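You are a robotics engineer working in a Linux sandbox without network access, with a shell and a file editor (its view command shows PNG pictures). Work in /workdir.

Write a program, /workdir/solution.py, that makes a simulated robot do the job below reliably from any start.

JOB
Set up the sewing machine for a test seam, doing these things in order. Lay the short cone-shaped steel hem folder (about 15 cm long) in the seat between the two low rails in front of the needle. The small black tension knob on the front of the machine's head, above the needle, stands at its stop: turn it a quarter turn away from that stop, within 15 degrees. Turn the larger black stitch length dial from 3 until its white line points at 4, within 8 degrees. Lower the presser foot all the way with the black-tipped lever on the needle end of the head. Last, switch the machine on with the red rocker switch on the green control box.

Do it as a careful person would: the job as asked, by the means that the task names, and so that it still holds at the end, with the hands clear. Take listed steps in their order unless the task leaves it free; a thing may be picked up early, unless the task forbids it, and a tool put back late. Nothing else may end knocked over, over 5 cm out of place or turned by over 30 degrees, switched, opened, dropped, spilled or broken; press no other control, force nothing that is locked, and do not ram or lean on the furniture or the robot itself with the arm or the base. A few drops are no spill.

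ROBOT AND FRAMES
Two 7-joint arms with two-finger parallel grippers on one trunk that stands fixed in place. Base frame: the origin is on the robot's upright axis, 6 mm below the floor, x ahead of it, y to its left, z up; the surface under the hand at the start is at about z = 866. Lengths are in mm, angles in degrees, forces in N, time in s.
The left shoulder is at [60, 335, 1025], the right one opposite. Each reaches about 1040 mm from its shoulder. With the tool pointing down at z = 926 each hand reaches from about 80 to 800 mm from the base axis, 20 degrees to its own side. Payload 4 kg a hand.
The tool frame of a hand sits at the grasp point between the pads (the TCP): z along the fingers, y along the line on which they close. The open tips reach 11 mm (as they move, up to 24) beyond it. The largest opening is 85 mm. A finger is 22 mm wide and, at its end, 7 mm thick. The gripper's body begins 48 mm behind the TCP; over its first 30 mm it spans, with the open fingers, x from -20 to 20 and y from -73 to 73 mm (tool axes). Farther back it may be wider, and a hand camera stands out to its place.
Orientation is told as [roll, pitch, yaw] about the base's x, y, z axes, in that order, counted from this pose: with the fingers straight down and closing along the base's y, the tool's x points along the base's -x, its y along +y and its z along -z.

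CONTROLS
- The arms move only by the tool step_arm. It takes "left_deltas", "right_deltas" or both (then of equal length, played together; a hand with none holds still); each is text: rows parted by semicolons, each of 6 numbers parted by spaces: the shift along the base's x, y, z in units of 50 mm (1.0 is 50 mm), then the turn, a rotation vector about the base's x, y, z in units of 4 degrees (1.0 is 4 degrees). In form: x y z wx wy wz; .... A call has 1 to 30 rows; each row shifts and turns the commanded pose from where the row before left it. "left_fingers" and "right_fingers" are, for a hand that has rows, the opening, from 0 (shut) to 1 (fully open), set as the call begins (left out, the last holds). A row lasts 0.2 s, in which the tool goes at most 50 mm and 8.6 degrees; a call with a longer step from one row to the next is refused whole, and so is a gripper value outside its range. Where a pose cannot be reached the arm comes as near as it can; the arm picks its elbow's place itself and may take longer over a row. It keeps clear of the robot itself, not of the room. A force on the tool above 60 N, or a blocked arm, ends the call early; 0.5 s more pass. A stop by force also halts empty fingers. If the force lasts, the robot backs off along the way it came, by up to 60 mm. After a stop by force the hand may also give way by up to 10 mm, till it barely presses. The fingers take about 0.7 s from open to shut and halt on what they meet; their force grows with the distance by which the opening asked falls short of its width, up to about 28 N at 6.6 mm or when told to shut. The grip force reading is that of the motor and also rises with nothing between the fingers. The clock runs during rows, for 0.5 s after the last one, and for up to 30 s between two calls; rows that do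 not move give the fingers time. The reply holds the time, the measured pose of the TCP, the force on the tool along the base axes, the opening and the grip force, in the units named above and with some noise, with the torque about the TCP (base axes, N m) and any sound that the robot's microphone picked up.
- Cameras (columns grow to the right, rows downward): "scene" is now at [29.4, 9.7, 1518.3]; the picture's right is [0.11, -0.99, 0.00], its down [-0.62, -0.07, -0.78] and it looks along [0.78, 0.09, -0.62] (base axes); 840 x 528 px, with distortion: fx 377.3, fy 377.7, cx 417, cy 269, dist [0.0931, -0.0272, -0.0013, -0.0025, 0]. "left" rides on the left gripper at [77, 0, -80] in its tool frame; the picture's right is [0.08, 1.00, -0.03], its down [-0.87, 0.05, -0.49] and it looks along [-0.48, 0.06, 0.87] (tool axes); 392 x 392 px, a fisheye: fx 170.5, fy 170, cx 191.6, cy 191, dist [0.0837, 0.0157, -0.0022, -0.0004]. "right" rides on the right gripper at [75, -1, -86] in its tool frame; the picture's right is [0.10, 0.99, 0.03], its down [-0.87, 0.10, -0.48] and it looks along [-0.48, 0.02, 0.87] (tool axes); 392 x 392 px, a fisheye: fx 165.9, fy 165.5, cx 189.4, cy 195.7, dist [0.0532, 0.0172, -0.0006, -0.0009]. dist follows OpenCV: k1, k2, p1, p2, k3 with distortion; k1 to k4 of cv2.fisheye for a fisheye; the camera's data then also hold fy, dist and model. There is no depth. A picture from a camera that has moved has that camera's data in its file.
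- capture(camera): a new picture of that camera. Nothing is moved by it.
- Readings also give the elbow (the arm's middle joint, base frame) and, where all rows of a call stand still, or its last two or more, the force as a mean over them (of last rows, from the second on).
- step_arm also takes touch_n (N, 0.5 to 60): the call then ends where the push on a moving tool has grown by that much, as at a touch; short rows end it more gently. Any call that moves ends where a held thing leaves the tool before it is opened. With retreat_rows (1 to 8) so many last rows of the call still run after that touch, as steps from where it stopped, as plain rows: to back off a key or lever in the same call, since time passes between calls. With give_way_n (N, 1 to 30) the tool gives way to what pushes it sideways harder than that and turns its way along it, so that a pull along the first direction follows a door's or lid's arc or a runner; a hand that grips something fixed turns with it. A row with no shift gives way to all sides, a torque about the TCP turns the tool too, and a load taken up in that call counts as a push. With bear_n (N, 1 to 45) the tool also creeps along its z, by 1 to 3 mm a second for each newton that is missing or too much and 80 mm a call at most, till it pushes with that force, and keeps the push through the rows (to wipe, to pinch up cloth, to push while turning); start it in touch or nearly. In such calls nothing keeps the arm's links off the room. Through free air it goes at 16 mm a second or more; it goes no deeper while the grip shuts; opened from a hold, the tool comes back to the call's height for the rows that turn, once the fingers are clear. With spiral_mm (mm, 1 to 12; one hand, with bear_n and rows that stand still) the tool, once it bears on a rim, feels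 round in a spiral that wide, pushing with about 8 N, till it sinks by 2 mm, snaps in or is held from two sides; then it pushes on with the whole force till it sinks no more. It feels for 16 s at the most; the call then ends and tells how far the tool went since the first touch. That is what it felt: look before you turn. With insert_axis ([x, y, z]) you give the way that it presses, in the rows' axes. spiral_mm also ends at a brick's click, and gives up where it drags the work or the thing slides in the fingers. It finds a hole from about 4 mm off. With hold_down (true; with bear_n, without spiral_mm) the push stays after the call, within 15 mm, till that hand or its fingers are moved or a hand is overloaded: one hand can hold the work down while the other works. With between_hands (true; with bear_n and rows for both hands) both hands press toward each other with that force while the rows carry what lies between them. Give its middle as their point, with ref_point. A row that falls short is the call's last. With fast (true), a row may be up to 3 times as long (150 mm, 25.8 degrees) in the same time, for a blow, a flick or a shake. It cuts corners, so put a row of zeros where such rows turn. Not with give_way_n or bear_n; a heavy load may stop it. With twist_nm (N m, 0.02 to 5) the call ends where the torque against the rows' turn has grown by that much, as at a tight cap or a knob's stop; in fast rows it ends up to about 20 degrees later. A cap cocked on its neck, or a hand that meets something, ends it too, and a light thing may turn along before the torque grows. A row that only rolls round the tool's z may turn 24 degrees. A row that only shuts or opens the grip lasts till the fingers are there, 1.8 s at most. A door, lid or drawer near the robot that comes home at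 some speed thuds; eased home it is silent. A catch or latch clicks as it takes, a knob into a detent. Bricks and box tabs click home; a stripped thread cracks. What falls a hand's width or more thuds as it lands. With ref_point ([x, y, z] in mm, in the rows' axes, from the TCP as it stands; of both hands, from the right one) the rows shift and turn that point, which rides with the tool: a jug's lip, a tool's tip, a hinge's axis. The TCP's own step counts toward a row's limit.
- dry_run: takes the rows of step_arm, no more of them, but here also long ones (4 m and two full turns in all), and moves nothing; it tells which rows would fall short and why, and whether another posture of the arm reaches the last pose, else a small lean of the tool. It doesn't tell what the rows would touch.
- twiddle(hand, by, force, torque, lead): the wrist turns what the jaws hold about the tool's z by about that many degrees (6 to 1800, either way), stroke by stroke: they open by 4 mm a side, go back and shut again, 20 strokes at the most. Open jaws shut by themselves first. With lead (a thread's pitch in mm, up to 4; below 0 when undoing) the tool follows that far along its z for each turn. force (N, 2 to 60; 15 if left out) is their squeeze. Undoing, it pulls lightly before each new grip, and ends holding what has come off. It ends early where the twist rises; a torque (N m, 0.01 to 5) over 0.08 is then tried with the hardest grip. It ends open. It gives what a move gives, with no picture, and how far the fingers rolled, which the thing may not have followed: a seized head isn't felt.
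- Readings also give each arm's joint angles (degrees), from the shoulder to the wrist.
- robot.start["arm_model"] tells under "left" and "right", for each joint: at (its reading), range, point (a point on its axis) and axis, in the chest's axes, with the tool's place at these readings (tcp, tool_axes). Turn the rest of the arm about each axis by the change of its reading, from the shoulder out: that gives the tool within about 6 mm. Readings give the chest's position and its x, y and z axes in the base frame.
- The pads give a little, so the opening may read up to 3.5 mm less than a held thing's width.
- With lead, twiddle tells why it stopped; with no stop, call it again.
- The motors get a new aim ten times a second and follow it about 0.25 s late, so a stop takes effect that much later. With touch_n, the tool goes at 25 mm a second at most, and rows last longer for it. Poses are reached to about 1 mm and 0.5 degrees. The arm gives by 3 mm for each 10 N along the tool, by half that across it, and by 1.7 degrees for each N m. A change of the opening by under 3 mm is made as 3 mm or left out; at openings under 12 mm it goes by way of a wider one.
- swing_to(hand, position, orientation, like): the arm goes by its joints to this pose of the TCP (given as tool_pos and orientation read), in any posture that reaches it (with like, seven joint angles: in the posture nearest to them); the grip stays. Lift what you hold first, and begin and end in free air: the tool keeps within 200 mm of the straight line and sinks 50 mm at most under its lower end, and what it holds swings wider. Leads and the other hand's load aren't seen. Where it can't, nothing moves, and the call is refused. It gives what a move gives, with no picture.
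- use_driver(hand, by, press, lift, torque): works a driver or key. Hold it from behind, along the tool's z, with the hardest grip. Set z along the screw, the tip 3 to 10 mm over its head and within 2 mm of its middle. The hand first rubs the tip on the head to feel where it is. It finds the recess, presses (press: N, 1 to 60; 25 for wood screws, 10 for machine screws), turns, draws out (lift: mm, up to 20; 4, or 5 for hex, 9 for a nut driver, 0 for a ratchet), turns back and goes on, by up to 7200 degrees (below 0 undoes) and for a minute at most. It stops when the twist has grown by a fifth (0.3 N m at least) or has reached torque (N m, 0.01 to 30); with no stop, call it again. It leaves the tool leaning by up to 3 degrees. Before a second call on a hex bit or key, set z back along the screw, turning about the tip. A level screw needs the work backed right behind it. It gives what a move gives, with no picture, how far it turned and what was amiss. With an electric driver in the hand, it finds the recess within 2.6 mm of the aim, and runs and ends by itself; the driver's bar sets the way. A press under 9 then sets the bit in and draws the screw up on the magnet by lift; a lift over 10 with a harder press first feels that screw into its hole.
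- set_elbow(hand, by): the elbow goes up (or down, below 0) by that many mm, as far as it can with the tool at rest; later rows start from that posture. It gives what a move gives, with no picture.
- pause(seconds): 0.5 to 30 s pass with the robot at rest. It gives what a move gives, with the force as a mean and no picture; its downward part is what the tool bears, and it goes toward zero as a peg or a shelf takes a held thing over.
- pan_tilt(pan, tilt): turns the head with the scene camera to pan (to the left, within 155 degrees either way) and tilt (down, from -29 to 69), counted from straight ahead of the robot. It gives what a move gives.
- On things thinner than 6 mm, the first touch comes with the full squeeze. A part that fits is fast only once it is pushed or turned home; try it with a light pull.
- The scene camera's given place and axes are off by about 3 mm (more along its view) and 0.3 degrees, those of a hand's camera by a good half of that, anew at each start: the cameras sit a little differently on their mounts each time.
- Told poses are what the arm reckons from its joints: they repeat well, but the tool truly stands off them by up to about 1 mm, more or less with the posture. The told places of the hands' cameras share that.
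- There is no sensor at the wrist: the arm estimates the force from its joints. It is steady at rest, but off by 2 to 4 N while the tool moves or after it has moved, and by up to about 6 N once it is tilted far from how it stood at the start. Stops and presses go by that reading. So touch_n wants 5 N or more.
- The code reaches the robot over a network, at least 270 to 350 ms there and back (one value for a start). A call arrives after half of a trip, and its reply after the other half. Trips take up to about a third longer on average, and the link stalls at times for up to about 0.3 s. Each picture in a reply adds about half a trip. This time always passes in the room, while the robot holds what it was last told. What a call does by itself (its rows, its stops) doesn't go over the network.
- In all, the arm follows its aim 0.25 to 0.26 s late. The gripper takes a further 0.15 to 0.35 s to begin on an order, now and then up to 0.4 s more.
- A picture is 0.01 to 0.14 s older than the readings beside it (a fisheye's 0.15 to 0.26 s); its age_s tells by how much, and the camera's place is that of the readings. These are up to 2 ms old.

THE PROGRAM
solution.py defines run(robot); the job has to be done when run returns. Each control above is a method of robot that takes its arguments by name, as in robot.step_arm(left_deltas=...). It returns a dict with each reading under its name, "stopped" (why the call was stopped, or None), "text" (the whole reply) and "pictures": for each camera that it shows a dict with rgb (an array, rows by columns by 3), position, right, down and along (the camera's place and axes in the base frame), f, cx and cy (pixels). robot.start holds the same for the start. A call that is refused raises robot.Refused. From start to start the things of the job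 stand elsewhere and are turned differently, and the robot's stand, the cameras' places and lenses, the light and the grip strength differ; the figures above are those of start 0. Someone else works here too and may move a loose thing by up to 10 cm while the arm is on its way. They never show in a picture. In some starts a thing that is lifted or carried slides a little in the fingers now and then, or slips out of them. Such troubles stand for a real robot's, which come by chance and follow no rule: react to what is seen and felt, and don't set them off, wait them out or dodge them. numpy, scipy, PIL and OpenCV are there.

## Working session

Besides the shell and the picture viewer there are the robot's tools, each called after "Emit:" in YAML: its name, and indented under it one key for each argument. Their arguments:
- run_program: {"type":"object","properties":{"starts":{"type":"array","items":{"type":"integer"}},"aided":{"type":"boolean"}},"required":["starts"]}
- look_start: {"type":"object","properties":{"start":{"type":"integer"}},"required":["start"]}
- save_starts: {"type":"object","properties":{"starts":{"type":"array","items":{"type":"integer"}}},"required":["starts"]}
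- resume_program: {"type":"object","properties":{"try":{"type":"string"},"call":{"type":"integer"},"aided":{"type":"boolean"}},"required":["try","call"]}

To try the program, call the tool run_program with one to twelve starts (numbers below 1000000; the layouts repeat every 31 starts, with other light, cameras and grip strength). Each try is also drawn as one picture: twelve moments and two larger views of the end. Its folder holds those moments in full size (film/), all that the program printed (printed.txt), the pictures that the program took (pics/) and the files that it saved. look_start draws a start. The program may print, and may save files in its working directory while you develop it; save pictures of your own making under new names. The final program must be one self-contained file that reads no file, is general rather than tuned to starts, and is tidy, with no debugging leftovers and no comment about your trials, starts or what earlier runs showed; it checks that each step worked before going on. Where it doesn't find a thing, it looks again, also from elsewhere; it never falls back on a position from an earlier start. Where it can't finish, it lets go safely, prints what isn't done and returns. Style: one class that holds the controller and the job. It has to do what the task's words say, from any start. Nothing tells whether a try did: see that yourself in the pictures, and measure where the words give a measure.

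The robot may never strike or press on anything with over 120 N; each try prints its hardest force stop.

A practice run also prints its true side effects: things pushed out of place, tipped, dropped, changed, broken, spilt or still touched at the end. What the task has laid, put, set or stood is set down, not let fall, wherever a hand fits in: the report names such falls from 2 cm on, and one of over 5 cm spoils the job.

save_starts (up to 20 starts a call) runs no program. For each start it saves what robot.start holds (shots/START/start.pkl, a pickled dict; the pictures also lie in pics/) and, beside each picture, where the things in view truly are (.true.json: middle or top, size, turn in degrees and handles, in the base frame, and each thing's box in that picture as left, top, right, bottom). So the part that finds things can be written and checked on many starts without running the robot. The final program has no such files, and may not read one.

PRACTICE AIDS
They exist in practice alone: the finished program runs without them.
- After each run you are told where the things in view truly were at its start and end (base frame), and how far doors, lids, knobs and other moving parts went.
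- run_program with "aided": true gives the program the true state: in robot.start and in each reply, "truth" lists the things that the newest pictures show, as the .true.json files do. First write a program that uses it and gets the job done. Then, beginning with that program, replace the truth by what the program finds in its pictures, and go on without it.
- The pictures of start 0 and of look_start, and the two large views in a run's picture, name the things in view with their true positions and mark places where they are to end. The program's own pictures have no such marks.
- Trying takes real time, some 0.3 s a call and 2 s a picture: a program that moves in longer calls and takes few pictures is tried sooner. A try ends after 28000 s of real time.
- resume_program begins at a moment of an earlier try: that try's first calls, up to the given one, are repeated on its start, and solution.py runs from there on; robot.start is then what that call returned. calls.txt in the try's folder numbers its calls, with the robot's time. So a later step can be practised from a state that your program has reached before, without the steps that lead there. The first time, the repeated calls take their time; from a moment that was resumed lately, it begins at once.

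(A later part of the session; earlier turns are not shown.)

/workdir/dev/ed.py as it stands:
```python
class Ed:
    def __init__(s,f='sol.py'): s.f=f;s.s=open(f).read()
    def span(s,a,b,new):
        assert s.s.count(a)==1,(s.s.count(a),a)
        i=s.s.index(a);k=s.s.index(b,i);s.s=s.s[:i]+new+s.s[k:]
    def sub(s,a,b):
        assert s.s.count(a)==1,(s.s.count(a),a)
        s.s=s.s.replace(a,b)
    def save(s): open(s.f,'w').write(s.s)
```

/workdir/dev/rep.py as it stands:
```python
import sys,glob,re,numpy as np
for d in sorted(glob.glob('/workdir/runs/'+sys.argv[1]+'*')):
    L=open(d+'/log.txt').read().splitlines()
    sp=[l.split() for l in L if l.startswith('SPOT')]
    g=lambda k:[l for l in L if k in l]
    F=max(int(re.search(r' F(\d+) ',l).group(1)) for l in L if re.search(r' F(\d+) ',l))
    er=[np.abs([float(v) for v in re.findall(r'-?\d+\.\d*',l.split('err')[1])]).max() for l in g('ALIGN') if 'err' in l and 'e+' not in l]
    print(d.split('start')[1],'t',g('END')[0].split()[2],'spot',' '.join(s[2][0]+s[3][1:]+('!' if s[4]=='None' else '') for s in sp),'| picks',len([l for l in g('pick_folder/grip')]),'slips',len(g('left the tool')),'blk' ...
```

Emit:
run_program:
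  starts: [44,43,94]
  aided: true

```text
start 44: the program ran to its end; ended at 301 s after 120 calls; force stops 0; side effects: none; picture: runs/019_start44/film.png
truly, at the start (base frame, mm): short hem folder middle [370.0, -356.0, 874.0], turned -168.0 degrees; folder seat top [593.0, -196.0, 866.0], turned -90.0 degrees; thread tension knob middle [631.0, -204.0, 978.0], turned to 0.0 degrees (shut 0.0, open 180.0); stitch length dial middle [622.0, -439.0, 988.0], turned to 40.0 degrees (shut 0.0, open 120.0); presser foot lever middle [664.0, -132.0, 1012.0], turned to 60.0 degrees (shut 0.0, open 60.0); power switch middle [595.0, -573.0, 911.0], turned to -12.0 degrees (shut -12.0, open 12.0); lid middle [460.0, -621.0, 990.0], turned 8.0 degrees; canvas test swatch middle [534.0, 66.0, 866.0], its own corners [[434.0, 98.0, 865.0], [438.0, 31.0, 865.0], [632.0, 38.0, 866.0], [629.0, 103.0, 865.0]], 100% lying open; oil bottle middle [460.0, -621.0, 929.0], turned 8.0 degrees; flat screwdriver middle [499.0, -428.0, 880.0], turned -125.0 degrees; bobbin winder lever middle [684.0, -403.0, 1102.0], turned to 36.0 degrees (shut 36.0, open -14.0); reverse lever middle [609.0, -424.0, 930.0], turned to -0.0 degrees (shut 0.0, open 22.0); presser foot middle [697.0, -184.0, 913.0], slid to 11.6 (shut 0.0, open 14.0); handwheel middle [689.0, -547.0, 1043.0], turned to 0.0 degrees (shut 0.0, open 360.0); bobbin slide plate middle [686.0, -129.0, 866.0], slid to 0.0 (shut 0.0, open 80.0); sew button middle [596.0, -630.0, 912.0], slid to -0.0 (shut 0.0, open 5.0)
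truly, at the end (base frame, mm): short hem folder middle [593.0, -196.0, 876.0], turned -180.0 degrees; folder seat top [593.0, -196.0, 866.0], turned -90.0 degrees; thread tension knob middle [631.0, -204.0, 978.0], turned to 89.0 degrees (shut 0.0, open 180.0); stitch length dial middle [622.0, -439.0, 988.0], turned to 79.1 degrees (shut 0.0, open 120.0); presser foot lever middle [660.0, -132.0, 961.0], turned to -0.0 degrees (shut 0.0, open 60.0); power switch middle [596.0, -573.0, 911.0], turned to 12.0 degrees (shut -12.0, open 12.0); lid middle [460.0, -621.0, 990.0], turned 8.0 degrees; oil bottle middle [460.0, -621.0, 929.0], turned 8.0 degrees; sew button middle [596.0, -630.0, 912.0], slid to -0.0 (shut 0.0, open 5.0); handwheel middle [689.0, -547.0, 1043.0], turned to 0.0 degrees (shut 0.0, open 360.0); flat screwdriver middle [499.0, -428.0, 880.0], turned -125.0 degrees; reverse lever middle [609.0, -424.0, 930.0], turned to -0.0 degrees (shut 0.0, open 22.0); bobbin winder lever middle [684.0, -403.0, 1102.0], turned to 36.0 degrees (shut 36.0, open -14.0); cut tape length middle [467.0, -807.0, 865.0], its own corners [[497.0, -681.0, 865.0], [435.0, -681.0, 865.0], [437.0, -934.0, 865.0], [498.0, -933.0, 865.0]], 100% lying open; control box cable middle [687.0, -544.0, 870.0]; empty bobbin middle [658.0, -793.0, 870.0], turned -43.0 degrees
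truly, parts that move: thread tension knob turns from 0 (shut) to 180 (open) degrees: 0 at the start, 0 to 89 on the way, 89 at the end; stitch length dial turns from 0 (shut) to 120 (open) degrees: 40 at the start, 39.8 to 79.1 on the way, 79.1 at the end; presser foot lever turns from 0 (shut) to 60 (open) degrees: 60 at the start, -0 to 60 on the way, -0 at the end; power switch turns from -12 (shut) to 12 (open) degrees: -12 at the start, -12 to 12 on the way, 12 at the end; bobbin winder lever turns from 36 (shut) to -14 (open) degrees: 36 at the start, 36 to 36 on the way, 36 at the end; reverse lever turns from 0 (shut) to 22 (open) degrees: -0 at the start, -0 to -0 on the way, -0 at the end; presser foot slides from 0 (shut) to 14 (open) mm: 11.6 at the start, -0 to 11.6 on the way, -0 at the end; handwheel turns from 0 (shut) to 360 (open) degrees: 0 at the start, 0 to 0 on the way, 0 at the end

start 43: the program ran to its end; ended at 263 s after 112 calls; force stops 0; side effects: none; picture: runs/019_start43/film.png
truly, at the start (base frame, mm): short hem folder middle [545.0, 238.0, 933.0], turned 12.0 degrees; folder seat top [703.0, 308.0, 925.0], turned -84.0 degrees; thread tension knob middle [743.0, 304.0, 1045.0], turned to 0.0 degrees (shut 0.0, open 180.0); stitch length dial middle [759.0, 51.0, 1055.0], turned to 40.0 degrees (shut 0.0, open 120.0); presser foot lever middle [771.0, 384.0, 1080.0], turned to 58.7 degrees (shut 0.0, open 60.0); power switch middle [745.0, -95.0, 972.0], turned to -12.0 degrees (shut -12.0, open 12.0); flat screwdriver middle [495.0, -71.0, 939.0], turned -69.0 degrees; lid middle [603.0, -214.0, 1058.0], turned -84.0 degrees; oil bottle middle [603.0, -216.0, 993.0], turned -84.0 degrees; reverse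 lever middle [744.0, 66.0, 994.0], turned to -0.0 degrees (shut 0.0, open 22.0)
truly, at the end (base frame, mm): short hem folder middle [702.0, 309.0, 935.0], turned -174.0 degrees; folder seat top [703.0, 308.0, 925.0], turned -84.0 degrees; thread tension knob middle [743.0, 304.0, 1045.0], turned to 90.0 degrees (shut 0.0, open 180.0); stitch length dial middle [759.0, 51.0, 1055.0], turned to 81.2 degrees (shut 0.0, open 120.0); presser foot lever middle [767.0, 383.0, 1027.0], turned to -0.0 degrees (shut 0.0, open 60.0); power switch middle [746.0, -95.0, 972.0], turned to 12.0 degrees (shut -12.0, open 12.0); lid middle [603.0, -214.0, 1058.0], turned -84.0 degrees; oil bottle middle [603.0, -216.0, 993.0], turned -84.0 degrees; flat screwdriver middle [495.0, -71.0, 939.0], turned -69.0 degrees; sew button middle [752.0, -155.0, 973.0], slid to -0.0 (shut 0.0, open 5.0); handwheel middle [842.0, -56.0, 1115.0], turned to 0.0 degrees (shut 0.0, open 360.0); reverse lever middle [744.0, 66.0, 994.0], turned to -0.0 degrees (shut 0.0, open 22.0); bobbin winder lever middle [822.0, 97.0, 1178.0], turned to 36.0 degrees (shut 36.0, open -14.0); cut tape length middle [633.0, -359.0, 924.0], its own corners [[652.0, -220.0, 924.0], [586.0, -227.0, 924.0], [615.0, -497.0, 924.0], [680.0, -490.0, 924.0]], 100% lying open; control box cable middle [840.0, -54.0, 929.0]; empty bobbin middle [854.0, -283.0, 929.0], turned -75.0 degrees
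truly, parts that move: thread tension knob turns from 0 (shut) to 180 (open) degrees: 0 at the start, 0 to 90 on the way, 90 at the end; stitch length dial turns from 0 (shut) to 120 (open) degrees: 40 at the start, 40 to 81.2 on the way, 81.2 at the end; presser foot lever turns from 0 (shut) to 60 (open) degrees: 58.7 at the start, -0 to 58.7 on the way, -0 at the end; power switch turns from -12 (shut) to 12 (open) degrees: -12 at the start, -12 to 12 on the way, 12 at the end; reverse lever turns from 0 (shut) to 22 (open) degrees: -0 at the start, -0 to -0 on the way, -0 at the end; bobbin winder lever turns from 36 (shut) to -14 (open) degrees: 36 at the start, 36 to 36 on the way, 36 at the end; presser foot slides from 0 (shut) to 15 (open) mm: 12.2 at the start, -0 to 12.2 on the way, -0 at the end; bobbin slide plate slides from 0 (shut) to 86 (open) mm: 0 at the start, 0 to 0 on the way, 0 at the end

start 94: the program ran to its end; ended at 289 s after 112 calls; force stops 0; side effects: none; picture: runs/019_start94/film.png
truly, at the start (base frame, mm): short hem folder middle [303.0, -464.0, 918.0], turned -49.0 degrees; folder seat top [642.0, -673.0, 910.0], turned -138.0 degrees; thread tension knob middle [662.0, -708.0, 1029.0], turned to 0.0 degrees (shut 0.0, open 180.0); stitch length dial middle [469.0, -866.0, 1039.0], turned to 40.0 degrees (shut 0.0, open 120.0); presser foot lever middle [742.0, -683.0, 1063.0], turned to 58.9 degrees (shut 0.0, open 60.0); power switch middle [343.0, -940.0, 957.0], turned to -12.0 degrees (shut -12.0, open 12.0); flat screwdriver middle [300.0, -655.0, 924.0], turned -151.0 degrees
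truly, at the end (base frame, mm): short hem folder middle [643.0, -670.0, 920.0], turned 133.0 degrees; folder seat top [642.0, -673.0, 910.0], turned -138.0 degrees; thread tension knob middle [662.0, -708.0, 1029.0], turned to 88.3 degrees (shut 0.0, open 180.0); stitch length dial middle [469.0, -866.0, 1039.0], turned to 79.8 degrees (shut 0.0, open 120.0); presser foot lever middle [740.0, -681.0, 1011.0], turned to -0.0 degrees (shut 0.0, open 60.0); power switch middle [344.0, -941.0, 957.0], turned to 12.0 degrees (shut -12.0, open 12.0); lid middle [177.0, -899.0, 1041.0], turned -12.0 degrees; oil bottle middle [177.0, -899.0, 977.0], turned -12.0 degrees; flat screwdriver middle [300.0, -655.0, 924.0], turned -151.0 degrees; sew button middle [299.0, -980.0, 958.0], slid to -0.0 (shut 0.0, open 5.0); cut tape length middle [64.0, -1004.0, 909.0], its own corners [[186.0, -939.0, 909.0], [143.0, -890.0, 909.0], [-57.0, -1070.0, 909.0], [-14.0, -1118.0, 909.0]], 100% lying open; reverse lever middle [472.0, -846.0, 978.0], turned to -0.0 degrees (shut 0.0, open 22.0); handwheel middle [430.0, -996.0, 1098.0], turned to 0.0 degrees (shut 0.0, open 360.0); bobbin winder lever middle [541.0, -891.0, 1161.0], turned to 36.0 degrees (shut 36.0, open -14.0)
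truly, parts that move: thread tension knob turns from 0 (shut) to 180 (open) degrees: 0 at the start, 0 to 88.3 on the way, 88.3 at the end; stitch length dial turns from 0 (shut) to 120 (open) degrees: 40 at the start, 40 to 79.9 on the way, 79.8 at the end; presser foot lever turns from 0 (shut) to 60 (open) degrees: 58.9 at the start, -0 to 58.9 on the way, -0 at the end; power switch turns from -12 (shut) to 12 (open) degrees: -12 at the start, -12 to 12 on the way, 12 at the end; reverse lever turns from 0 (shut) to 22 (open) degrees: -0 at the start, -0 to -0 on the way, -0 at the end; bobbin winder lever turns from 36 (shut) to -14 (open) degrees: 36 at the start, 36 to 36 on the way, 36 at the end; presser foot slides from 0 (shut) to 14 (open) mm: 12.1 at the start, -0 to 12.1 on the way, -0 at the end; bobbin slide plate slides from 0 (shut) to 85 (open) mm: 0 at the start, 0 to 0 on the way, 0 at the end
```

```bash
cd /workdir && python dev/rep.py 019; grep -h press_home runs/019*/log.txt | sed -E 's/ w 0.0 q \[.*\] ez[0-9]+//' | cut -c1-110; cp dev/sol.py solution.py; python -c "import solution"; rm -rf __pycache__; grep -niE 'start [0-9]|trial|debug|truth|open\(|pickle|earlier run|todo' solution.py
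```

```text
43 t 262.4 spot s.94 l.95 l.94 l.95 l.96 l.98 | picks 2 slips 0 blk 0 dry 0 ref 0 F 29 noalign 2 err 7>4.4 dial ['39.7', '80.8'] ang ['0', '6'] ez 376
44 t 300.8 spot s.95 r.95 r.95 r.94 l.95 l.95 l.96 r.95 | picks 2 slips 0 blk 0 dry 0 ref 0 F 38 noalign 3 err 9>3.4 dial ['41.1', '80.5'] ang ['1', '7'] ez 346
94 t 288.7 spot s.95 r.95 r.95 r.93 r.94 r.97 r.98 | picks 2 slips 0 blk 0 dry 0 ref 0 F 20 noalign 2 err 6>2.2 dial ['40.2', '79.7'] ang ['1', '10'] ez 379
  t210 l lower_foot/press_home [-15.   76.4 113.4] F13  
  t212 l lower_foot/press_home/shift [-14.7  75.9 137.1] F2  
  t249 r switch_on/press_home [ -35.  -371.5   77.3] F13  
  t252 r switch_on/press_home [ -35.1 -371.4   77.1] F21  
  t255 r switch_on/press_home [ -33.4 -371.3   71.4] F29  EXTRA {'heard': 'click'}
  t257 r switch_on/press_home/shift [ -34.8 -371.7   95.8] F1  
  t239 l lower_foot/press_home [-15.1  77.1 114.7] F13  
  t240 l lower_foot/press_home/shift [-15.6  77.7 141.6] F3  
  t283 r switch_on/press_home [ -34.8 -371.7   79.5] F13  
  t287 r switch_on/press_home [ -34.9 -371.7   79.4] F22  
  t290 r switch_on/press_home [ -35.  -371.7   79.3] F31  
  t293 r switch_on/press_home [ -34.  -371.8   74.3] F38  EXTRA {'heard': 'click'}
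  t296 r switch_on/press_home/shift [ -34.5 -371.4  110.3] F2  
  t235 r lower_foot/press_home [-15.1  77.  113. ] F13  
  t237 r lower_foot/press_home/shift [-15.9  77.  137.1] F3  
  t278 r switch_on/press_home [ -35.  -370.3   77.4] F11  
  t281 r switch_on/press_home [ -34.8 -370.4   71.9] F20  EXTRA {'heard': 'click'}
  t283 r switch_on/press_home/shift [ -35.3 -370.    97.3] F2  
```

```bash
cd /workdir/dev && cat > t.py <<'E'
from ed import Ed
e=Ed()
e.sub("(-55, 50), (12.5, 3)","(-55, 50), (12.5, 2)")
e.sub("if not is_home or angle < -2:","if angle < (-2 if is_home else 3):")
e.save()
E
python t.py && cd .. && cp dev/sol.py solution.py && python -B -c "import solution" && md5sum solution.py
```

```text
69c97697d3871e144397fc8d16b59f5d  solution.py
```

Emit:
run_program:
  starts: [310,346,379,412,445,484,520,557,583,617]

```text
start 310: the program ran to its end; ended at 268 s after 112 calls; force stops 0; side effects: none; picture: runs/020_start310/film.png
truly, at the start (base frame, mm): short hem folder middle [482.0, 105.0, 875.0], turned -9.0 degrees; folder seat top [769.0, 209.0, 867.0], turned -83.0 degrees; thread tension knob middle [807.0, 206.0, 980.0], turned to 0.0 degrees (shut 0.0, open 180.0); stitch length dial middle [826.0, -30.0, 989.0], turned to 40.0 degrees (shut 0.0, open 120.0); presser foot lever middle [832.0, 281.0, 1013.0], turned to 59.3 degrees (shut 0.0, open 60.0); power switch middle [814.0, -167.0, 912.0], turned to -12.0 degrees (shut -12.0, open 12.0); flat screwdriver middle [577.0, -130.0, 881.0], turned -121.0 degrees; lid middle [678.0, -268.0, 991.0], turned 53.0 degrees; oil bottle middle [678.0, -268.0, 931.0], turned 53.0 degrees
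truly, at the end (base frame, mm): short hem folder middle [771.0, 210.0, 876.0], turned -174.0 degrees; folder seat top [769.0, 209.0, 867.0], turned -83.0 degrees; thread tension knob middle [807.0, 206.0, 980.0], turned to 89.5 degrees (shut 0.0, open 180.0); stitch length dial middle [826.0, -30.0, 989.0], turned to 79.9 degrees (shut 0.0, open 120.0); presser foot lever middle [829.0, 281.0, 963.0], turned to -0.0 degrees (shut 0.0, open 60.0); power switch middle [815.0, -167.0, 912.0], turned to 12.0 degrees (shut -12.0, open 12.0); lid middle [678.0, -268.0, 991.0], turned 53.0 degrees; oil bottle middle [678.0, -268.0, 931.0], turned 53.0 degrees; flat screwdriver middle [577.0, -130.0, 881.0], turned -121.0 degrees; sew button middle [822.0, -223.0, 913.0], slid to -0.0 (shut 0.0, open 5.0); handwheel middle [905.0, -130.0, 1045.0], turned to 0.0 degrees (shut 0.0, open 360.0); reverse lever middle [812.0, -16.0, 932.0], turned to -0.0 degrees (shut 0.0, open 22.0); bobbin winder lever middle [884.0, 13.0, 1104.0], turned to 36.0 degrees (shut 36.0, open -14.0); cut tape length middle [713.0, -416.0, 866.0], its own corners [[729.0, -286.0, 866.0], [667.0, -293.0, 866.0], [698.0, -545.0, 866.0], [759.0, -538.0, 866.0]], 100% lying open; control box cable middle [903.0, -127.0, 871.0]; empty bobbin middle [913.0, -358.0, 871.0], turned -89.0 degrees
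truly, parts that move: thread tension knob turns from 0 (shut) to 180 (open) degrees: 0 at the start, 0 to 89.5 on the way, 89.5 at the end; stitch length dial turns from 0 (shut) to 120 (open) degrees: 40 at the start, 40 to 79.9 on the way, 79.9 at the end; presser foot lever turns from 0 (shut) to 60 (open) degrees: 59.3 at the start, -0 to 59.3 on the way, -0 at the end; power switch turns from -12 (shut) to 12 (open) degrees: -12 at the start, -12 to 12 on the way, 12 at the end; bobbin winder lever turns from 36 (shut) to -14 (open) degrees: 36 at the start, 36 to 36 on the way, 36 at the end; reverse lever turns from 0 (shut) to 22 (open) degrees: -0 at the start, -0 to -0 on the way, -0 at the end; presser foot slides from 0 (shut) to 14 (open) mm: 11.5 at the start, -0 to 11.5 on the way, -0 at the end; bobbin slide plate slides from 0 (shut) to 80 (open) mm: 0 at the start, 0 to 0 on the way, 0 at the end
The machine is set up.

start 346: the program ran to its end; ended at 254 s after 113 calls; force stops 0; side effects: none; picture: runs/020_start346/film.png
truly, at the start (base frame, mm): short hem folder middle [374.0, -4.0, 874.0], turned 152.0 degrees; folder seat top [729.0, 145.0, 866.0], turned -92.0 degrees; thread tension knob middle [766.0, 135.0, 979.0], turned to 0.0 degrees (shut 0.0, open 180.0); stitch length dial middle [747.0, -101.0, 988.0], turned to 40.0 degrees (shut 0.0, open 120.0); presser foot lever middle [802.0, 206.0, 1012.0], turned to 59.2 degrees (shut 0.0, open 60.0); power switch middle [715.0, -236.0, 910.0], turned to -12.0 degrees (shut -12.0, open 12.0); flat screwdriver middle [538.0, -157.0, 879.0], turned -65.0 degrees; reverse lever middle [735.0, -86.0, 931.0], turned to -0.0 degrees (shut 0.0, open 22.0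); bobbin winder lever middle [812.0, -68.0, 1104.0], turned to 36.0 degrees (shut 36.0, open -14.0); canvas test swatch middle [679.0, 411.0, 866.0], its own corners [[581.0, 448.0, 865.0], [581.0, 381.0, 865.0], [777.0, 379.0, 865.0], [777.0, 445.0, 865.0]], 100% lying open
truly, at the end (base frame, mm): short hem folder middle [729.0, 145.0, 875.0], turned 178.0 degrees; folder seat top [729.0, 145.0, 866.0], turned -92.0 degrees; thread tension knob middle [766.0, 135.0, 979.0], turned to 89.9 degrees (shut 0.0, open 180.0); stitch length dial middle [747.0, -101.0, 988.0], turned to 80.2 degrees (shut 0.0, open 120.0); presser foot lever middle [799.0, 206.0, 962.0], turned to -0.0 degrees (shut 0.0, open 60.0); power switch middle [716.0, -236.0, 910.0], turned to 12.0 degrees (shut -12.0, open 12.0); lid middle [636.0, -418.0, 990.0], turned 65.0 degrees; flat screwdriver middle [538.0, -157.0, 879.0], turned -65.0 degrees; sew button middle [713.0, -292.0, 911.0], slid to -0.0 (shut 0.0, open 5.0); handwheel middle [810.0, -213.0, 1044.0], turned to 0.0 degrees (shut 0.0, open 360.0); oil bottle middle [636.0, -418.0, 930.0], turned 65.0 degrees; reverse lever middle [735.0, -86.0, 931.0], turned to -0.0 degrees (shut 0.0, open 22.0); bobbin winder lever middle [812.0, -68.0, 1104.0], turned to 36.0 degrees (shut 36.0, open -14.0); empty bobbin middle [728.0, -356.0, 870.0], turned -128.0 degrees; cut tape length middle [576.0, -466.0, 865.0], its own corners [[611.0, -340.0, 865.0], [549.0, -338.0, 865.0], [540.0, -592.0, 865.0], [602.0, -595.0, 865.0]], 100% lying open; control box cable middle [809.0, -210.0, 870.0]
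truly, parts that move: thread tension knob turns from 0 (shut) to 180 (open) degrees: 0 at the start, 0 to 89.9 on the way, 89.9 at the end; stitch length dial turns from 0 (shut) to 120 (open) degrees: 40 at the start, 40 to 80.2 on the way, 80.2 at the end; presser foot lever turns from 0 (shut) to 60 (open) degrees: 59.2 at the start, -0 to 59.2 on the way, -0 at the end; power switch turns from -12 (shut) to 12 (open) degrees: -12 at the start, -12 to 12 on the way, 12 at the end; reverse lever turns from 0 (shut) to 22 (open) degrees: -0 at the start, -0 to -0 on the way, -0 at the end; bobbin winder lever turns from 36 (shut) to -14 (open) degrees: 36 at the start, 36 to 36 on the way, 36 at the end; presser foot slides from 0 (shut) to 14 (open) mm: 11.6 at the start, -0 to 11.6 on the way, -0 at the end; bobbin slide plate slides from 0 (shut) to 80 (open) mm: 0 at the start, 0 to 0 on the way, 0 at the end
The machine is set up.

start 379: the program ran to its end; ended at 204 s after 93 calls; force stops 1, the hardest at 60 N; side effects: none; picture: runs/020_start379/film.png
truly, at the start (base frame, mm): short hem folder middle [538.0, 193.0, 868.0], turned -160.0 degrees; folder seat top [789.0, 243.0, 860.0], turned -96.0 degrees; thread tension knob middle [826.0, 231.0, 972.0], turned to 0.0 degrees (shut 0.0, open 180.0); stitch length dial middle [790.0, -2.0, 982.0], turned to 40.0 degrees (shut 0.0, open 120.0); presser foot lever middle [867.0, 298.0, 1005.0], turned to 60.0 degrees (shut 0.0, open 60.0); power switch middle [748.0, -132.0, 904.0], turned to -12.0 degrees (shut -12.0, open 12.0); flat screwdriver middle [600.0, -49.0, 873.0], turned -131.0 degrees; sew button middle [742.0, -188.0, 905.0], slid to -0.0 (shut 0.0,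 open 5.0); cut tape length middle [594.0, -350.0, 859.0], its own corners [[638.0, -228.0, 859.0], [577.0, -221.0, 859.0], [550.0, -472.0, 859.0], [611.0, -479.0, 859.0]], 100% lying open; handwheel middle [844.0, -116.0, 1037.0], turned to 0.0 degrees (shut 0.0, open 360.0); reverse lever middle [779.0, 15.0, 924.0], turned to -0.0 degrees (shut 0.0, open 22.0); bobbin winder lever middle [856.0, 27.0, 1096.0], turned to 36.0 degrees (shut 36.0, open -14.0)
truly, at the end (base frame, mm): short hem folder middle [790.0, 244.0, 869.0], turned 173.0 degrees; folder seat top [789.0, 243.0, 860.0], turned -96.0 degrees; thread tension knob middle [826.0, 231.0, 972.0], turned to 88.8 degrees (shut 0.0, open 180.0); stitch length dial middle [790.0, -2.0, 982.0], turned to 81.0 degrees (shut 0.0, open 120.0); presser foot lever middle [863.0, 299.0, 955.0], turned to -0.0 degrees (shut 0.0, open 60.0); power switch middle [749.0, -132.0, 904.0], turned to 12.0 degrees (shut -12.0, open 12.0); flat screwdriver middle [600.0, -49.0, 873.0], turned -131.0 degrees; sew button middle [742.0, -188.0, 905.0], slid to -0.0 (shut 0.0, open 5.0); handwheel middle [844.0, -116.0, 1037.0], turned to 0.0 degrees (shut 0.0, open 360.0); reverse lever middle [779.0, 15.0, 924.0], turned to -0.0 degrees (shut 0.0, open 22.0); bobbin winder lever middle [856.0, 27.0, 1096.0], turned to 36.0 degrees (shut 36.0, open -14.0); cut tape length middle [594.0, -350.0, 859.0], its own corners [[638.0, -228.0, 859.0], [577.0, -221.0, 859.0], [550.0, -472.0, 859.0], [611.0, -479.0, 859.0]], 100% lying open; control box cable middle [843.0, -114.0, 864.0]; empty bobbin middle [733.0, -353.0, 864.0], turned -71.0 degrees; thread take-up lever middle [838.0, 246.0, 1034.0], turned to 0.0 degrees (shut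 0.0, open 56.0)
truly, parts that move: thread tension knob turns from 0 (shut) to 180 (open) degrees: 0 at the start, 0 to 88.8 on the way, 88.8 at the end; stitch length dial turns from 0 (shut) to 120 (open) degrees: 40 at the start, 40 to 81 on the way, 81 at the end; presser foot lever turns from 0 (shut) to 60 (open) degrees: 60 at the start, -0 to 60 on the way, -0 at the end; power switch turns from -12 (shut) to 12 (open) degrees: -12 at the start, -12 to 12 on the way, 12 at the end; sew button slides from 0 (shut) to 5 (open) mm: -0 at the start, -0 to -0 on the way, -0 at the end; handwheel turns from 0 (shut) to 360 (open) degrees: 0 at the start, 0 to 0 on the way, 0 at the end; reverse lever turns from 0 (shut) to 22 (open) degrees: -0 at the start, -0 to -0 on the way, -0 at the end; bobbin winder lever turns from 36 (shut) to -14 (open) degrees: 36 at the start, 36 to 36 on the way, 36 at the end
The machine is set up.

start 412: the program ran to its end; ended at 262 s after 110 calls; force stops 0; side effects: none; picture: runs/020_start412/film.png
truly, at the start (base frame, mm): short hem folder middle [692.0, 101.0, 876.0], turned 48.0 degrees; folder seat top [765.0, 258.0, 869.0], turned -85.0 degrees; thread tension knob middle [803.0, 253.0, 981.0], turned to 0.0 degrees (shut 0.0, open 180.0); stitch length dial middle [814.0, 17.0, 991.0], turned to 40.0 degrees (shut 0.0, open 120.0); presser foot lever middle [830.0, 328.0, 1014.0], turned to 59.2 degrees (shut 0.0, open 60.0); power switch middle [799.0, -120.0, 913.0], turned to -12.0 degrees (shut -12.0, open 12.0); flat screwdriver middle [682.0, -84.0, 882.0], turned -59.0 degrees; canvas test swatch middle [682.0, 515.0, 869.0], its own corners [[580.0, 539.0, 868.0], [589.0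, 473.0, 868.0], [783.0, 496.0, 868.0], [774.0, 561.0, 868.0]], 100% lying open
truly, at the end (base frame, mm): short hem folder middle [765.0, 257.0, 878.0], turned -175.0 degrees; folder seat top [765.0, 258.0, 869.0], turned -85.0 degrees; thread tension knob middle [803.0, 253.0, 981.0], turned to 90.2 degrees (shut 0.0, open 180.0); stitch length dial middle [814.0, 17.0, 991.0], turned to 80.1 degrees (shut 0.0, open 120.0); presser foot lever middle [826.0, 328.0, 964.0], turned to -0.0 degrees (shut 0.0, open 60.0); power switch middle [800.0, -120.0, 913.0], turned to 12.0 degrees (shut -12.0, open 12.0); flat screwdriver middle [682.0, -84.0, 882.0], turned -59.0 degrees; sew button middle [805.0, -177.0, 914.0], slid to -0.0 (shut 0.0, open 5.0); handwheel middle [891.0, -85.0, 1047.0], turned to 0.0 degrees (shut 0.0, open 360.0); reverse lever middle [800.0, 31.0, 933.0], turned to -0.0 degrees (shut 0.0, open 22.0); bobbin winder lever middle [874.0, 58.0, 1106.0], turned to 36.0 degrees (shut 36.0, open -14.0); lid middle [911.0, -232.0, 993.0], turned -88.0 degrees; empty bobbin middle [828.0, -258.0, 872.0], turned -119.0 degrees; cut tape length middle [690.0, -366.0, 868.0], its own corners [[710.0, -237.0, 868.0], [648.0, -242.0, 868.0], [671.0, -496.0, 868.0], [733.0, -490.0, 868.0]], 100% lying open; oil bottle middle [911.0, -232.0, 932.0], turned -88.0 degrees; control box cable middle [889.0, -83.0, 872.0]
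truly, parts that move: thread tension knob turns from 0 (shut) to 180 (open) degrees: 0 at the start, 0 to 90.2 on the way, 90.2 at the end; stitch length dial turns from 0 (shut) to 120 (open) degrees: 40 at the start, 40 to 80.1 on the way, 80.1 at the end; presser foot lever turns from 0 (shut) to 60 (open) degrees: 59.2 at the start, -0 to 59.2 on the way, -0 at the end; power switch turns from -12 (shut) to 12 (open) degrees: -12 at the start, -12 to 12 on the way, 12 at the end; bobbin winder lever turns from 36 (shut) to -14 (open) degrees: 36 at the start, 36 to 36 on the way, 36 at the end; reverse lever turns from 0 (shut) to 22 (open) degrees: -0 at the start, -0 to -0 on the way, -0 at the end; presser foot slides from 0 (shut) to 14 (open) mm: 11.5 at the start, -0 to 11.5 on the way, -0 at the end; bobbin slide plate slides from 0 (shut) to 80 (open) mm: 0 at the start, 0 to 0 on the way, 0 at the end
The machine is set up.

start 445: the program ran to its end; ended at 242 s after 112 calls; force stops 0; side effects: none; picture: runs/020_start445/film.png
truly, at the start (base frame, mm): short hem folder middle [652.0, 101.0, 840.0], turned -117.0 degrees; folder seat top [749.0, 183.0, 832.0], turned -84.0 degrees; thread tension knob middle [786.0, 180.0, 942.0], turned to 0.0 degrees (shut 0.0, open 180.0); stitch length dial middle [802.0, -51.0, 952.0], turned to 40.0 degrees (shut 0.0, open 120.0); presser foot lever middle [811.0, 253.0, 975.0], turned to 59.4 degrees (shut 0.0, open 60.0); power switch middle [790.0, -184.0, 876.0], turned to -12.0 degrees (shut -12.0, open 12.0); flat screwdriver middle [535.0, -73.0, 846.0], turned -70.0 degrees; lid middle [695.0, 329.0, 954.0], turned 75.0 degrees; oil bottle middle [695.0, 329.0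, 894.0], turned 75.0 degrees; reverse lever middle [788.0, -37.0, 895.0], turned to -0.0 degrees (shut 0.0, open 22.0); canvas test swatch middle [663.0, 433.0, 832.0], its own corners [[563.0, 454.0, 831.0], [573.0, 389.0, 831.0], [762.0, 416.0, 832.0], [752.0, 480.0, 831.0]], 100% lying open; sew button middle [797.0, -239.0, 877.0], slid to -0.0 (shut 0.0, open 5.0); bobbin winder lever middle [859.0, -9.0, 1064.0], turned to 36.0 degrees (shut 36.0, open -14.0)
truly, at the end (base frame, mm): short hem folder middle [750.0, 185.0, 841.0], turned -174.0 degrees; folder seat top [749.0, 183.0, 832.0], turned -84.0 degrees; thread tension knob middle [786.0, 180.0, 942.0], turned to 89.4 degrees (shut 0.0, open 180.0); stitch length dial middle [802.0, -51.0, 952.0], turned to 80.5 degrees (shut 0.0, open 120.0); presser foot lever middle [807.0, 253.0, 926.0], turned to -0.0 degrees (shut 0.0, open 60.0); power switch middle [791.0, -184.0, 876.0], turned to 12.0 degrees (shut -12.0, open 12.0); sew button middle [797.0, -239.0, 877.0], slid to -0.0 (shut 0.0, open 5.0); flat screwdriver middle [535.0, -73.0, 846.0], turned -70.0 degrees; handwheel middle [879.0, -149.0, 1006.0], turned to 0.0 degrees (shut 0.0, open 360.0); reverse lever middle [788.0, -37.0, 895.0], turned to -0.0 degrees (shut 0.0, open 22.0); bobbin winder lever middle [859.0, -9.0, 1064.0], turned to 36.0 degrees (shut 36.0, open -14.0); empty bobbin middle [804.0, -337.0, 836.0], turned -80.0 degrees; cut tape length middle [689.0, -426.0, 831.0], its own corners [[705.0, -300.0, 831.0], [645.0, -306.0, 831.0], [673.0, -553.0, 831.0], [733.0, -546.0, 831.0]], 100% lying open; control box cable middle [877.0, -146.0, 836.0]; thread take-up lever middle [794.0, 197.0, 1003.0], turned to 0.0 degrees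 (shut 0.0, open 56.0)
truly, parts that move: thread tension knob turns from 0 (shut) to 180 (open) degrees: 0 at the start, 0 to 89.4 on the way, 89.4 at the end; stitch length dial turns from 0 (shut) to 120 (open) degrees: 40 at the start, 40 to 80.5 on the way, 80.5 at the end; presser foot lever turns from 0 (shut) to 60 (open) degrees: 59.4 at the start, -0 to 59.4 on the way, -0 at the end; power switch turns from -12 (shut) to 12 (open) degrees: -12 at the start, -12 to 12 on the way, 12 at the end; reverse lever turns from 0 (shut) to 22 (open) degrees: -0 at the start, -0 to -0 on the way, -0 at the end; sew button slides from 0 (shut) to 5 (open) mm: -0 at the start, -0 to -0 on the way, -0 at the end; bobbin winder lever turns from 36 (shut) to -14 (open) degrees: 36 at the start, 36 to 36 on the way, 36 at the end; presser foot slides from 0 (shut) to 13 (open) mm: 11.3 at the start, -0 to 11.3 on the way, -0 at the end
The machine is set up.

start 484: the program ran to its end; ended at 246 s after 111 calls; force stops 0; side effects: none; picture: runs/020_start484/film.png
truly, at the start (base frame, mm): short hem folder middle [428.0, -41.0, 913.0], turned 144.0 degrees; folder seat top [617.0, 16.0, 905.0], turned -91.0 degrees; thread tension knob middle [656.0, 7.0, 1023.0], turned to 0.0 degrees (shut 0.0, open 180.0); stitch length dial middle [640.0, -240.0, 1033.0], turned to 40.0 degrees (shut 0.0, open 120.0); presser foot lever middle [692.0, 81.0, 1057.0], turned to 59.0 degrees (shut 0.0, open 60.0); power switch middle [608.0, -381.0, 951.0], turned to -12.0 degrees (shut -12.0, open 12.0); flat screwdriver middle [538.0, -235.0, 919.0], turned -126.0 degrees; reverse lever middle [627.0, -224.0, 972.0], turned to -0.0 degrees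 (shut 0.0, open 22.0); bobbin winder lever middle [707.0, -204.0, 1153.0], turned to 36.0 degrees (shut 36.0, open -14.0); canvas test swatch middle [561.0, 293.0, 905.0], its own corners [[457.0, 329.0, 904.0], [459.0, 259.0, 904.0], [664.0, 260.0, 905.0], [662.0, 330.0, 904.0]], 100% lying open; lid middle [726.0, 262.0, 1035.0], turned 105.0 degrees; handwheel middle [708.0, -355.0, 1091.0], turned to 0.0 degrees (shut 0.0, open 360.0); presser foot middle [726.0, 26.0, 954.0], slid to 12.0 (shut 0.0, open 14.0)
truly, at the end (base frame, mm): short hem folder middle [615.0, 16.0, 915.0], turned 178.0 degrees; folder seat top [617.0, 16.0, 905.0], turned -91.0 degrees; thread tension knob middle [656.0, 7.0, 1023.0], turned to 89.4 degrees (shut 0.0, open 180.0); stitch length dial middle [640.0, -240.0, 1033.0], turned to 81.5 degrees (shut 0.0, open 120.0); presser foot lever middle [688.0, 81.0, 1005.0], turned to -0.0 degrees (shut 0.0, open 60.0); power switch middle [609.0, -381.0, 951.0], turned to 12.0 degrees (shut -12.0, open 12.0); sew button middle [608.0, -440.0, 953.0], slid to -0.0 (shut 0.0, open 5.0); handwheel middle [708.0, -355.0, 1091.0], turned to 0.0 degrees (shut 0.0, open 360.0); reverse lever middle [627.0, -224.0, 972.0], turned to -0.0 degrees (shut 0.0, open 22.0); flat screwdriver middle [538.0, -235.0, 919.0], turned -126.0 degrees; bobbin winder lever middle [707.0, -204.0, 1153.0], turned to 36.0 degrees (shut 36.0, open -14.0); cut tape length middle [467.0, -623.0, 904.0], its own corners [[502.0, -491.0, 904.0], [438.0, -490.0, 904.0], [433.0, -755.0, 904.0], [497.0, -756.0, 904.0]], 100% lying open; control box cable middle [706.0, -353.0, 909.0]; empty bobbin middle [722.0, -562.0, 909.0], turned -147.0 degrees; steel parts dish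 middle [586.0, 436.0, 925.0], turned -138.0 degrees
truly, parts that move: thread tension knob turns from 0 (shut) to 180 (open) degrees: 0 at the start, 0 to 89.4 on the way, 89.4 at the end; stitch length dial turns from 0 (shut) to 120 (open) degrees: 40 at the start, 40 to 81.5 on the way, 81.5 at the end; presser foot lever turns from 0 (shut) to 60 (open) degrees: 59 at the start, -0 to 59 on the way, -0 at the end; power switch turns from -12 (shut) to 12 (open) degrees: -12 at the start, -12 to 12 on the way, 12 at the end; reverse lever turns from 0 (shut) to 22 (open) degrees: -0 at the start, -0 to -0 on the way, -0 at the end; bobbin winder lever turns from 36 (shut) to -14 (open) degrees: 36 at the start, 36 to 36 on the way, 36 at the end; handwheel turns from 0 (shut) to 360 (open) degrees: 0 at the start, 0 to 0 on the way, 0 at the end; presser foot slides from 0 (shut) to 14 (open) mm: 12 at the start, -0 to 12 on the way, -0 at the end
The machine is set up.

start 520: the program ran to its end; ended at 316 s after 126 calls; force stops 0; side effects: none; picture: runs/020_start520/film.png
truly, at the start (base frame, mm): short hem folder middle [427.0, 82.0, 851.0], turned 34.0 degrees; folder seat top [593.0, 132.0, 844.0], turned -86.0 degrees; thread tension knob middle [630.0, 127.0, 954.0], turned to 0.0 degrees (shut 0.0, open 180.0); stitch length dial middle [635.0, -105.0, 964.0], turned to 40.0 degrees (shut 0.0, open 120.0); presser foot lever middle [658.0, 199.0, 986.0], turned to 58.7 degrees (shut 0.0, open 60.0); power switch middle [617.0, -239.0, 887.0], turned to -12.0 degrees (shut -12.0, open 12.0); flat screwdriver middle [469.0, -178.0, 857.0], turned -66.0 degrees; bobbin winder lever middle [694.0, -66.0, 1077.0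], turned to 36.0 degrees (shut 36.0, open -14.0); reverse lever middle [622.0, -91.0, 907.0], turned to -0.0 degrees (shut 0.0, open 22.0); handwheel middle [707.0, -207.0, 1018.0], turned to 0.0 degrees (shut 0.0, open 360.0); sew button middle [621.0, -295.0, 888.0], slid to -0.0 (shut 0.0, open 5.0); lid middle [570.0, -422.0, 965.0], turned 148.0 degrees; oil bottle middle [570.0, -422.0, 906.0], turned 148.0 degrees; presser foot middle [694.0, 150.0, 889.0], slid to 11.2 (shut 0.0, open 13.0); canvas test swatch middle [518.0, 387.0, 844.0], its own corners [[419.0, 413.0, 843.0], [426.0, 347.0, 843.0], [617.0, 365.0, 843.0], [610.0, 429.0, 843.0]], 100% lying open; control box cable middle [706.0, -205.0, 847.0]
truly, at the end (base frame, mm): short hem folder middle [593.0, 134.0, 853.0], turned -176.0 degrees; folder seat top [593.0, 132.0, 844.0], turned -86.0 degrees; thread tension knob middle [630.0, 127.0, 954.0], turned to 89.0 degrees (shut 0.0, open 180.0); stitch length dial middle [635.0, -105.0, 964.0], turned to 80.2 degrees (shut 0.0, open 120.0); presser foot lever middle [654.0, 199.0, 938.0], turned to -0.0 degrees (shut 0.0, open 60.0); power switch middle [618.0, -239.0, 887.0], turned to 12.0 degrees (shut -12.0, open 12.0); lid middle [570.0, -422.0, 965.0], turned 148.0 degrees; flat screwdriver middle [469.0, -178.0, 857.0], turned -66.0 degrees; sew button middle [621.0, -295.0, 888.0], slid to -0.0 (shut 0.0, open 5.0); handwheel middle [707.0, -207.0, 1018.0], turned to 0.0 degrees (shut 0.0, open 360.0); oil bottle middle [570.0, -422.0, 906.0], turned 148.0 degrees; reverse lever middle [622.0, -91.0, 907.0], turned to -0.0 degrees (shut 0.0, open 22.0); bobbin winder lever middle [694.0, -66.0, 1077.0], turned to 36.0 degrees (shut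 36.0, open -14.0); cut tape length middle [504.0, -477.0, 843.0], its own corners [[526.0, -351.0, 843.0], [466.0, -355.0, 843.0], [482.0, -604.0, 843.0], [542.0, -600.0, 843.0]], 100% lying open; control box cable middle [706.0, -205.0, 847.0]; empty bobbin middle [702.0, -371.0, 848.0], turned -115.0 degrees
truly, parts that move: thread tension knob turns from 0 (shut) to 180 (open) degrees: 0 at the start, 0 to 89 on the way, 89 at the end; stitch length dial turns from 0 (shut) to 120 (open) degrees: 40 at the start, 40 to 80.2 on the way, 80.2 at the end; presser foot lever turns from 0 (shut) to 60 (open) degrees: 58.7 at the start, -0 to 58.7 on the way, -0 at the end; power switch turns from -12 (shut) to 12 (open) degrees: -12 at the start, -12 to 12 on the way, 12 at the end; bobbin winder lever turns from 36 (shut) to -14 (open) degrees: 36 at the start, 36 to 36 on the way, 36 at the end; reverse lever turns from 0 (shut) to 22 (open) degrees: -0 at the start, -0 to -0 on the way, -0 at the end; handwheel turns from 0 (shut) to 360 (open) degrees: 0 at the start, 0 to 0 on the way, 0 at the end; sew button slides from 0 (shut) to 5 (open) mm: -0 at the start, -0 to -0 on the way, -0 at the end
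The machine is set up.

start 557: the program ran to its end; ended at 242 s after 95 calls; force stops 0; side effects: none; picture: runs/020_start557/film.png
truly, at the start (base frame, mm): short hem folder middle [322.0, 19.0, 931.0], turned -179.0 degrees; folder seat top [631.0, 138.0, 922.0], turned -87.0 degrees; thread tension knob middle [672.0, 132.0, 1043.0], turned to 0.0 degrees (shut 0.0, open 180.0); stitch length dial middle [676.0, -121.0, 1053.0], turned to 40.0 degrees (shut 0.0, open 120.0); presser foot lever middle [703.0, 211.0, 1078.0], turned to 58.7 degrees (shut 0.0, open 60.0); power switch middle [655.0, -267.0, 970.0], turned to -12.0 degrees (shut -12.0, open 12.0); flat screwdriver middle [447.0, -147.0, 937.0], turned -49.0 degrees; reverse lever middle [661.0, -106.0, 991.0], turned to -0.0 degrees (shut 0.0, open 22.0); bobbin winder lever middle [741.0, -79.0, 1176.0], turned to 36.0 degrees (shut 36.0, open -14.0); canvas test swatch middle [552.0, 416.0, 922.0], its own corners [[444.0, 446.0, 921.0], [451.0, 374.0, 921.0], [660.0, 392.0, 922.0], [652.0, 462.0, 921.0]], 100% lying open; sew button middle [659.0, -327.0, 971.0], slid to -0.0 (shut 0.0, open 5.0)
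truly, at the end (base frame, mm): short hem folder middle [632.0, 139.0, 932.0], turned -176.0 degrees; folder seat top [631.0, 138.0, 922.0], turned -87.0 degrees; thread tension knob middle [672.0, 132.0, 1043.0], turned to 89.5 degrees (shut 0.0, open 180.0); stitch length dial middle [676.0, -121.0, 1053.0], turned to 80.7 degrees (shut 0.0, open 120.0); presser foot lever middle [699.0, 211.0, 1025.0], turned to -0.0 degrees (shut 0.0, open 60.0); power switch middle [656.0, -267.0, 970.0], turned to 12.0 degrees (shut -12.0, open 12.0); sew button middle [659.0, -327.0, 971.0], slid to -0.0 (shut 0.0, open 5.0); handwheel middle [754.0, -233.0, 1113.0], turned to 0.0 degrees (shut 0.0, open 360.0); flat screwdriver middle [447.0, -147.0, 937.0], turned -49.0 degrees; reverse lever middle [661.0, -106.0, 991.0], turned to -0.0 degrees (shut 0.0, open 22.0); bobbin winder lever middle [741.0, -79.0, 1176.0], turned to 36.0 degrees (shut 36.0, open -14.0); cut tape length middle [530.0, -525.0, 921.0], its own corners [[555.0, -388.0, 921.0], [489.0, -392.0, 921.0], [505.0, -663.0, 921.0], [571.0, -659.0, 921.0]], 100% lying open; empty bobbin middle [691.0, -436.0, 927.0], turned -86.0 degrees; control box cable middle [752.0, -230.0, 926.0]; steel parts dish middle [527.0, 651.0, 943.0], turned -59.0 degrees; canvas test swatch middle [552.0, 416.0, 922.0], its own corners [[444.0, 446.0, 921.0], [451.0, 374.0, 921.0], [660.0, 392.0, 922.0], [652.0, 462.0, 921.0]], 100% lying open
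truly, parts that move: thread tension knob turns from 0 (shut) to 180 (open) degrees: 0 at the start, 0 to 89.5 on the way, 89.5 at the end; stitch length dial turns from 0 (shut) to 120 (open) degrees: 40 at the start, 40 to 80.7 on the way, 80.7 at the end; presser foot lever turns from 0 (shut) to 60 (open) degrees: 58.7 at the start, -0 to 58.7 on the way, -0 at the end; power switch turns from -12 (shut) to 12 (open) degrees: -12 at the start, -12 to 12 on the way, 12 at the end; reverse lever turns from 0 (shut) to 22 (open) degrees: -0 at the start, -0 to -0 on the way, -0 at the end; bobbin winder lever turns from 36 (shut) to -14 (open) degrees: 36 at the start, 36 to 36 on the way, 36 at the end; sew button slides from 0 (shut) to 5 (open) mm: -0 at the start, -0 to -0 on the way, -0 at the end; presser foot slides from 0 (shut) to 15 (open) mm: 12.2 at the start, -0 to 12.2 on the way, -0 at the end
The machine is set up.

start 583: the program ran to its end; ended at 319 s after 130 calls; force stops 0; side effects: none; picture: runs/020_start583/film.png
truly, at the start (base frame, mm): short hem folder middle [632.0, 37.0, 908.0], turned -87.0 degrees; folder seat top [853.0, 162.0, 900.0], turned -84.0 degrees; thread tension knob middle [893.0, 158.0, 1018.0], turned to 0.0 degrees (shut 0.0, open 180.0); stitch length dial middle [909.0, -90.0, 1028.0], turned to 40.0 degrees (shut 0.0, open 120.0); presser foot lever middle [920.0, 236.0, 1052.0], turned to 58.9 degrees (shut 0.0, open 60.0); power switch middle [896.0, -233.0, 946.0], turned to -12.0 degrees (shut -12.0, open 12.0); lid middle [606.0, 281.0, 1030.0], turned 160.0 degrees; oil bottle middle [606.0, 281.0, 966.0], turned 160.0 degrees
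truly, at the end (base frame, mm): short hem folder middle [855.0, 163.0, 910.0], turned -173.0 degrees; folder seat top [853.0, 162.0, 900.0], turned -84.0 degrees; thread tension knob middle [893.0, 158.0, 1018.0], turned to 89.9 degrees (shut 0.0, open 180.0); stitch length dial middle [909.0, -90.0, 1028.0], turned to 81.3 degrees (shut 0.0, open 120.0); presser foot lever middle [916.0, 236.0, 1000.0], turned to -0.0 degrees (shut 0.0, open 60.0); power switch middle [897.0, -233.0, 946.0], turned to 12.0 degrees (shut -12.0, open 12.0); flat screwdriver middle [772.0, -169.0, 914.0], turned -123.0 degrees; sew button middle [903.0, -292.0, 947.0], slid to -0.0 (shut 0.0, open 5.0); handwheel middle [991.0, -195.0, 1086.0], turned to 0.0 degrees (shut 0.0, open 360.0); reverse lever middle [895.0, -75.0, 967.0], turned to -0.0 degrees (shut 0.0, open 22.0); cut tape length middle [786.0, -492.0, 899.0], its own corners [[804.0, -356.0, 899.0], [740.0, -363.0, 899.0], [768.0, -628.0, 899.0], [833.0, -621.0, 899.0]], 100% lying open; bobbin winder lever middle [971.0, -45.0, 1149.0], turned to 36.0 degrees (shut 36.0, open -14.0); empty bobbin middle [972.0, -345.0, 904.0], turned -103.0 degrees; control box cable middle [989.0, -193.0, 904.0]; lid middle [606.0, 281.0, 1030.0], turned 160.0 degrees
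truly, parts that move: thread tension knob turns from 0 (shut) to 180 (open) degrees: 0 at the start, 0 to 89.9 on the way, 89.9 at the end; stitch length dial turns from 0 (shut) to 120 (open) degrees: 40 at the start, 40 to 81.3 on the way, 81.3 at the end; presser foot lever turns from 0 (shut) to 60 (open) degrees: 58.9 at the start, -0 to 58.9 on the way, -0 at the end; power switch turns from -12 (shut) to 12 (open) degrees: -12 at the start, -12 to 12 on the way, 12 at the end; bobbin winder lever turns from 36 (shut) to -14 (open) degrees: 36 at the start, 36 to 36 on the way, 36 at the end; reverse lever turns from 0 (shut) to 22 (open) degrees: -0 at the start, -0 to -0 on the way, -0 at the end; presser foot slides from 0 (shut) to 14 (open) mm: 12 at the start, -0 to 12 on the way, -0 at the end; bobbin slide plate slides from 0 (shut) to 84 (open) mm: 0 at the start, 0 to 0 on the way, 0 at the end
The machine is set up.

start 617: the program ran to its end; ended at 244 s after 109 calls; force stops 0; side effects: none; picture: runs/020_start617/film.png
truly, at the start (base frame, mm): short hem folder middle [386.0, -250.0, 919.0], turned 103.0 degrees; folder seat top [756.0, -371.0, 911.0], turned -131.0 degrees; thread tension knob middle [780.0, -403.0, 1030.0], turned to 0.0 degrees (shut 0.0, open 180.0); stitch length dial middle [608.0, -583.0, 1040.0], turned to 40.0 degrees (shut 0.0, open 120.0); presser foot lever middle [857.0, -369.0, 1064.0], turned to 58.9 degrees (shut 0.0, open 60.0); power switch middle [492.0, -671.0, 958.0], turned to -12.0 degrees (shut -12.0, open 12.0); flat screwdriver middle [490.0, -464.0, 925.0], turned -136.0 degrees; sew button middle [453.0, -716.0, 959.0], slid to -0.0 (shut 0.0, open 5.0); reverse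 lever middle [608.0, -562.0, 979.0], turned to -0.0 degrees (shut 0.0, open 22.0); handwheel middle [585.0, -715.0, 1099.0], turned to 0.0 degrees (shut 0.0, open 360.0); bobbin winder lever middle [683.0, -599.0, 1161.0], turned to 36.0 degrees (shut 36.0, open -14.0); cut tape length middle [225.0, -765.0, 910.0], its own corners [[338.0, -686.0, 910.0], [289.0, -643.0, 910.0], [112.0, -845.0, 910.0], [161.0, -888.0, 910.0]], 100% lying open
truly, at the end (base frame, mm): short hem folder middle [757.0, -370.0, 921.0], turned 140.0 degrees; folder seat top [756.0, -371.0, 911.0], turned -131.0 degrees; thread tension knob middle [780.0, -403.0, 1030.0], turned to 90.2 degrees (shut 0.0, open 180.0); stitch length dial middle [608.0, -583.0, 1040.0], turned to 81.5 degrees (shut 0.0, open 120.0); presser foot lever middle [854.0, -367.0, 1012.0], turned to -0.0 degrees (shut 0.0, open 60.0); power switch middle [493.0, -671.0, 958.0], turned to 12.0 degrees (shut -12.0, open 12.0); sew button middle [453.0, -716.0, 959.0], slid to -0.0 (shut 0.0, open 5.0); handwheel middle [585.0, -715.0, 1099.0], turned to 0.0 degrees (shut 0.0, open 360.0); flat screwdriver middle [490.0, -464.0, 925.0], turned -136.0 degrees; reverse lever middle [608.0, -562.0, 979.0], turned to -0.0 degrees (shut 0.0, open 22.0); bobbin winder lever middle [683.0, -599.0, 1161.0], turned to 36.0 degrees (shut 36.0, open -14.0); cut tape length middle [225.0, -765.0, 910.0], its own corners [[338.0, -686.0, 910.0], [289.0, -643.0, 910.0], [112.0, -845.0, 910.0], [161.0, -888.0, 910.0]], 100% lying open; control box cable middle [585.0, -712.0, 915.0]; empty bobbin middle [416.0, -902.0, 915.0], turned -79.0 degrees
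truly, parts that move: thread tension knob turns from 0 (shut) to 180 (open) degrees: 0 at the start, 0 to 90.2 on the way, 90.2 at the end; stitch length dial turns from 0 (shut) to 120 (open) degrees: 40 at the start, 40 to 81.6 on the way, 81.5 at the end; presser foot lever turns from 0 (shut) to 60 (open) degrees: 58.9 at the start, -0 to 58.9 on the way, -0 at the end; power switch turns from -12 (shut) to 12 (open) degrees: -12 at the start, -12 to 12 on the way, 12 at the end; sew button slides from 0 (shut) to 5 (open) mm: -0 at the start, -0 to -0 on the way, -0 at the end; reverse lever turns from 0 (shut) to 22 (open) degrees: -0 at the start, -0 to -0 on the way, -0 at the end; handwheel turns from 0 (shut) to 360 (open) degrees: 0 at the start, 0 to 0 on the way, 0 at the end; bobbin winder lever turns from 36 (shut) to -14 (open) degrees: 36 at the start, 36 to 36 on the way, 36 at the end
The machine is set up.
```

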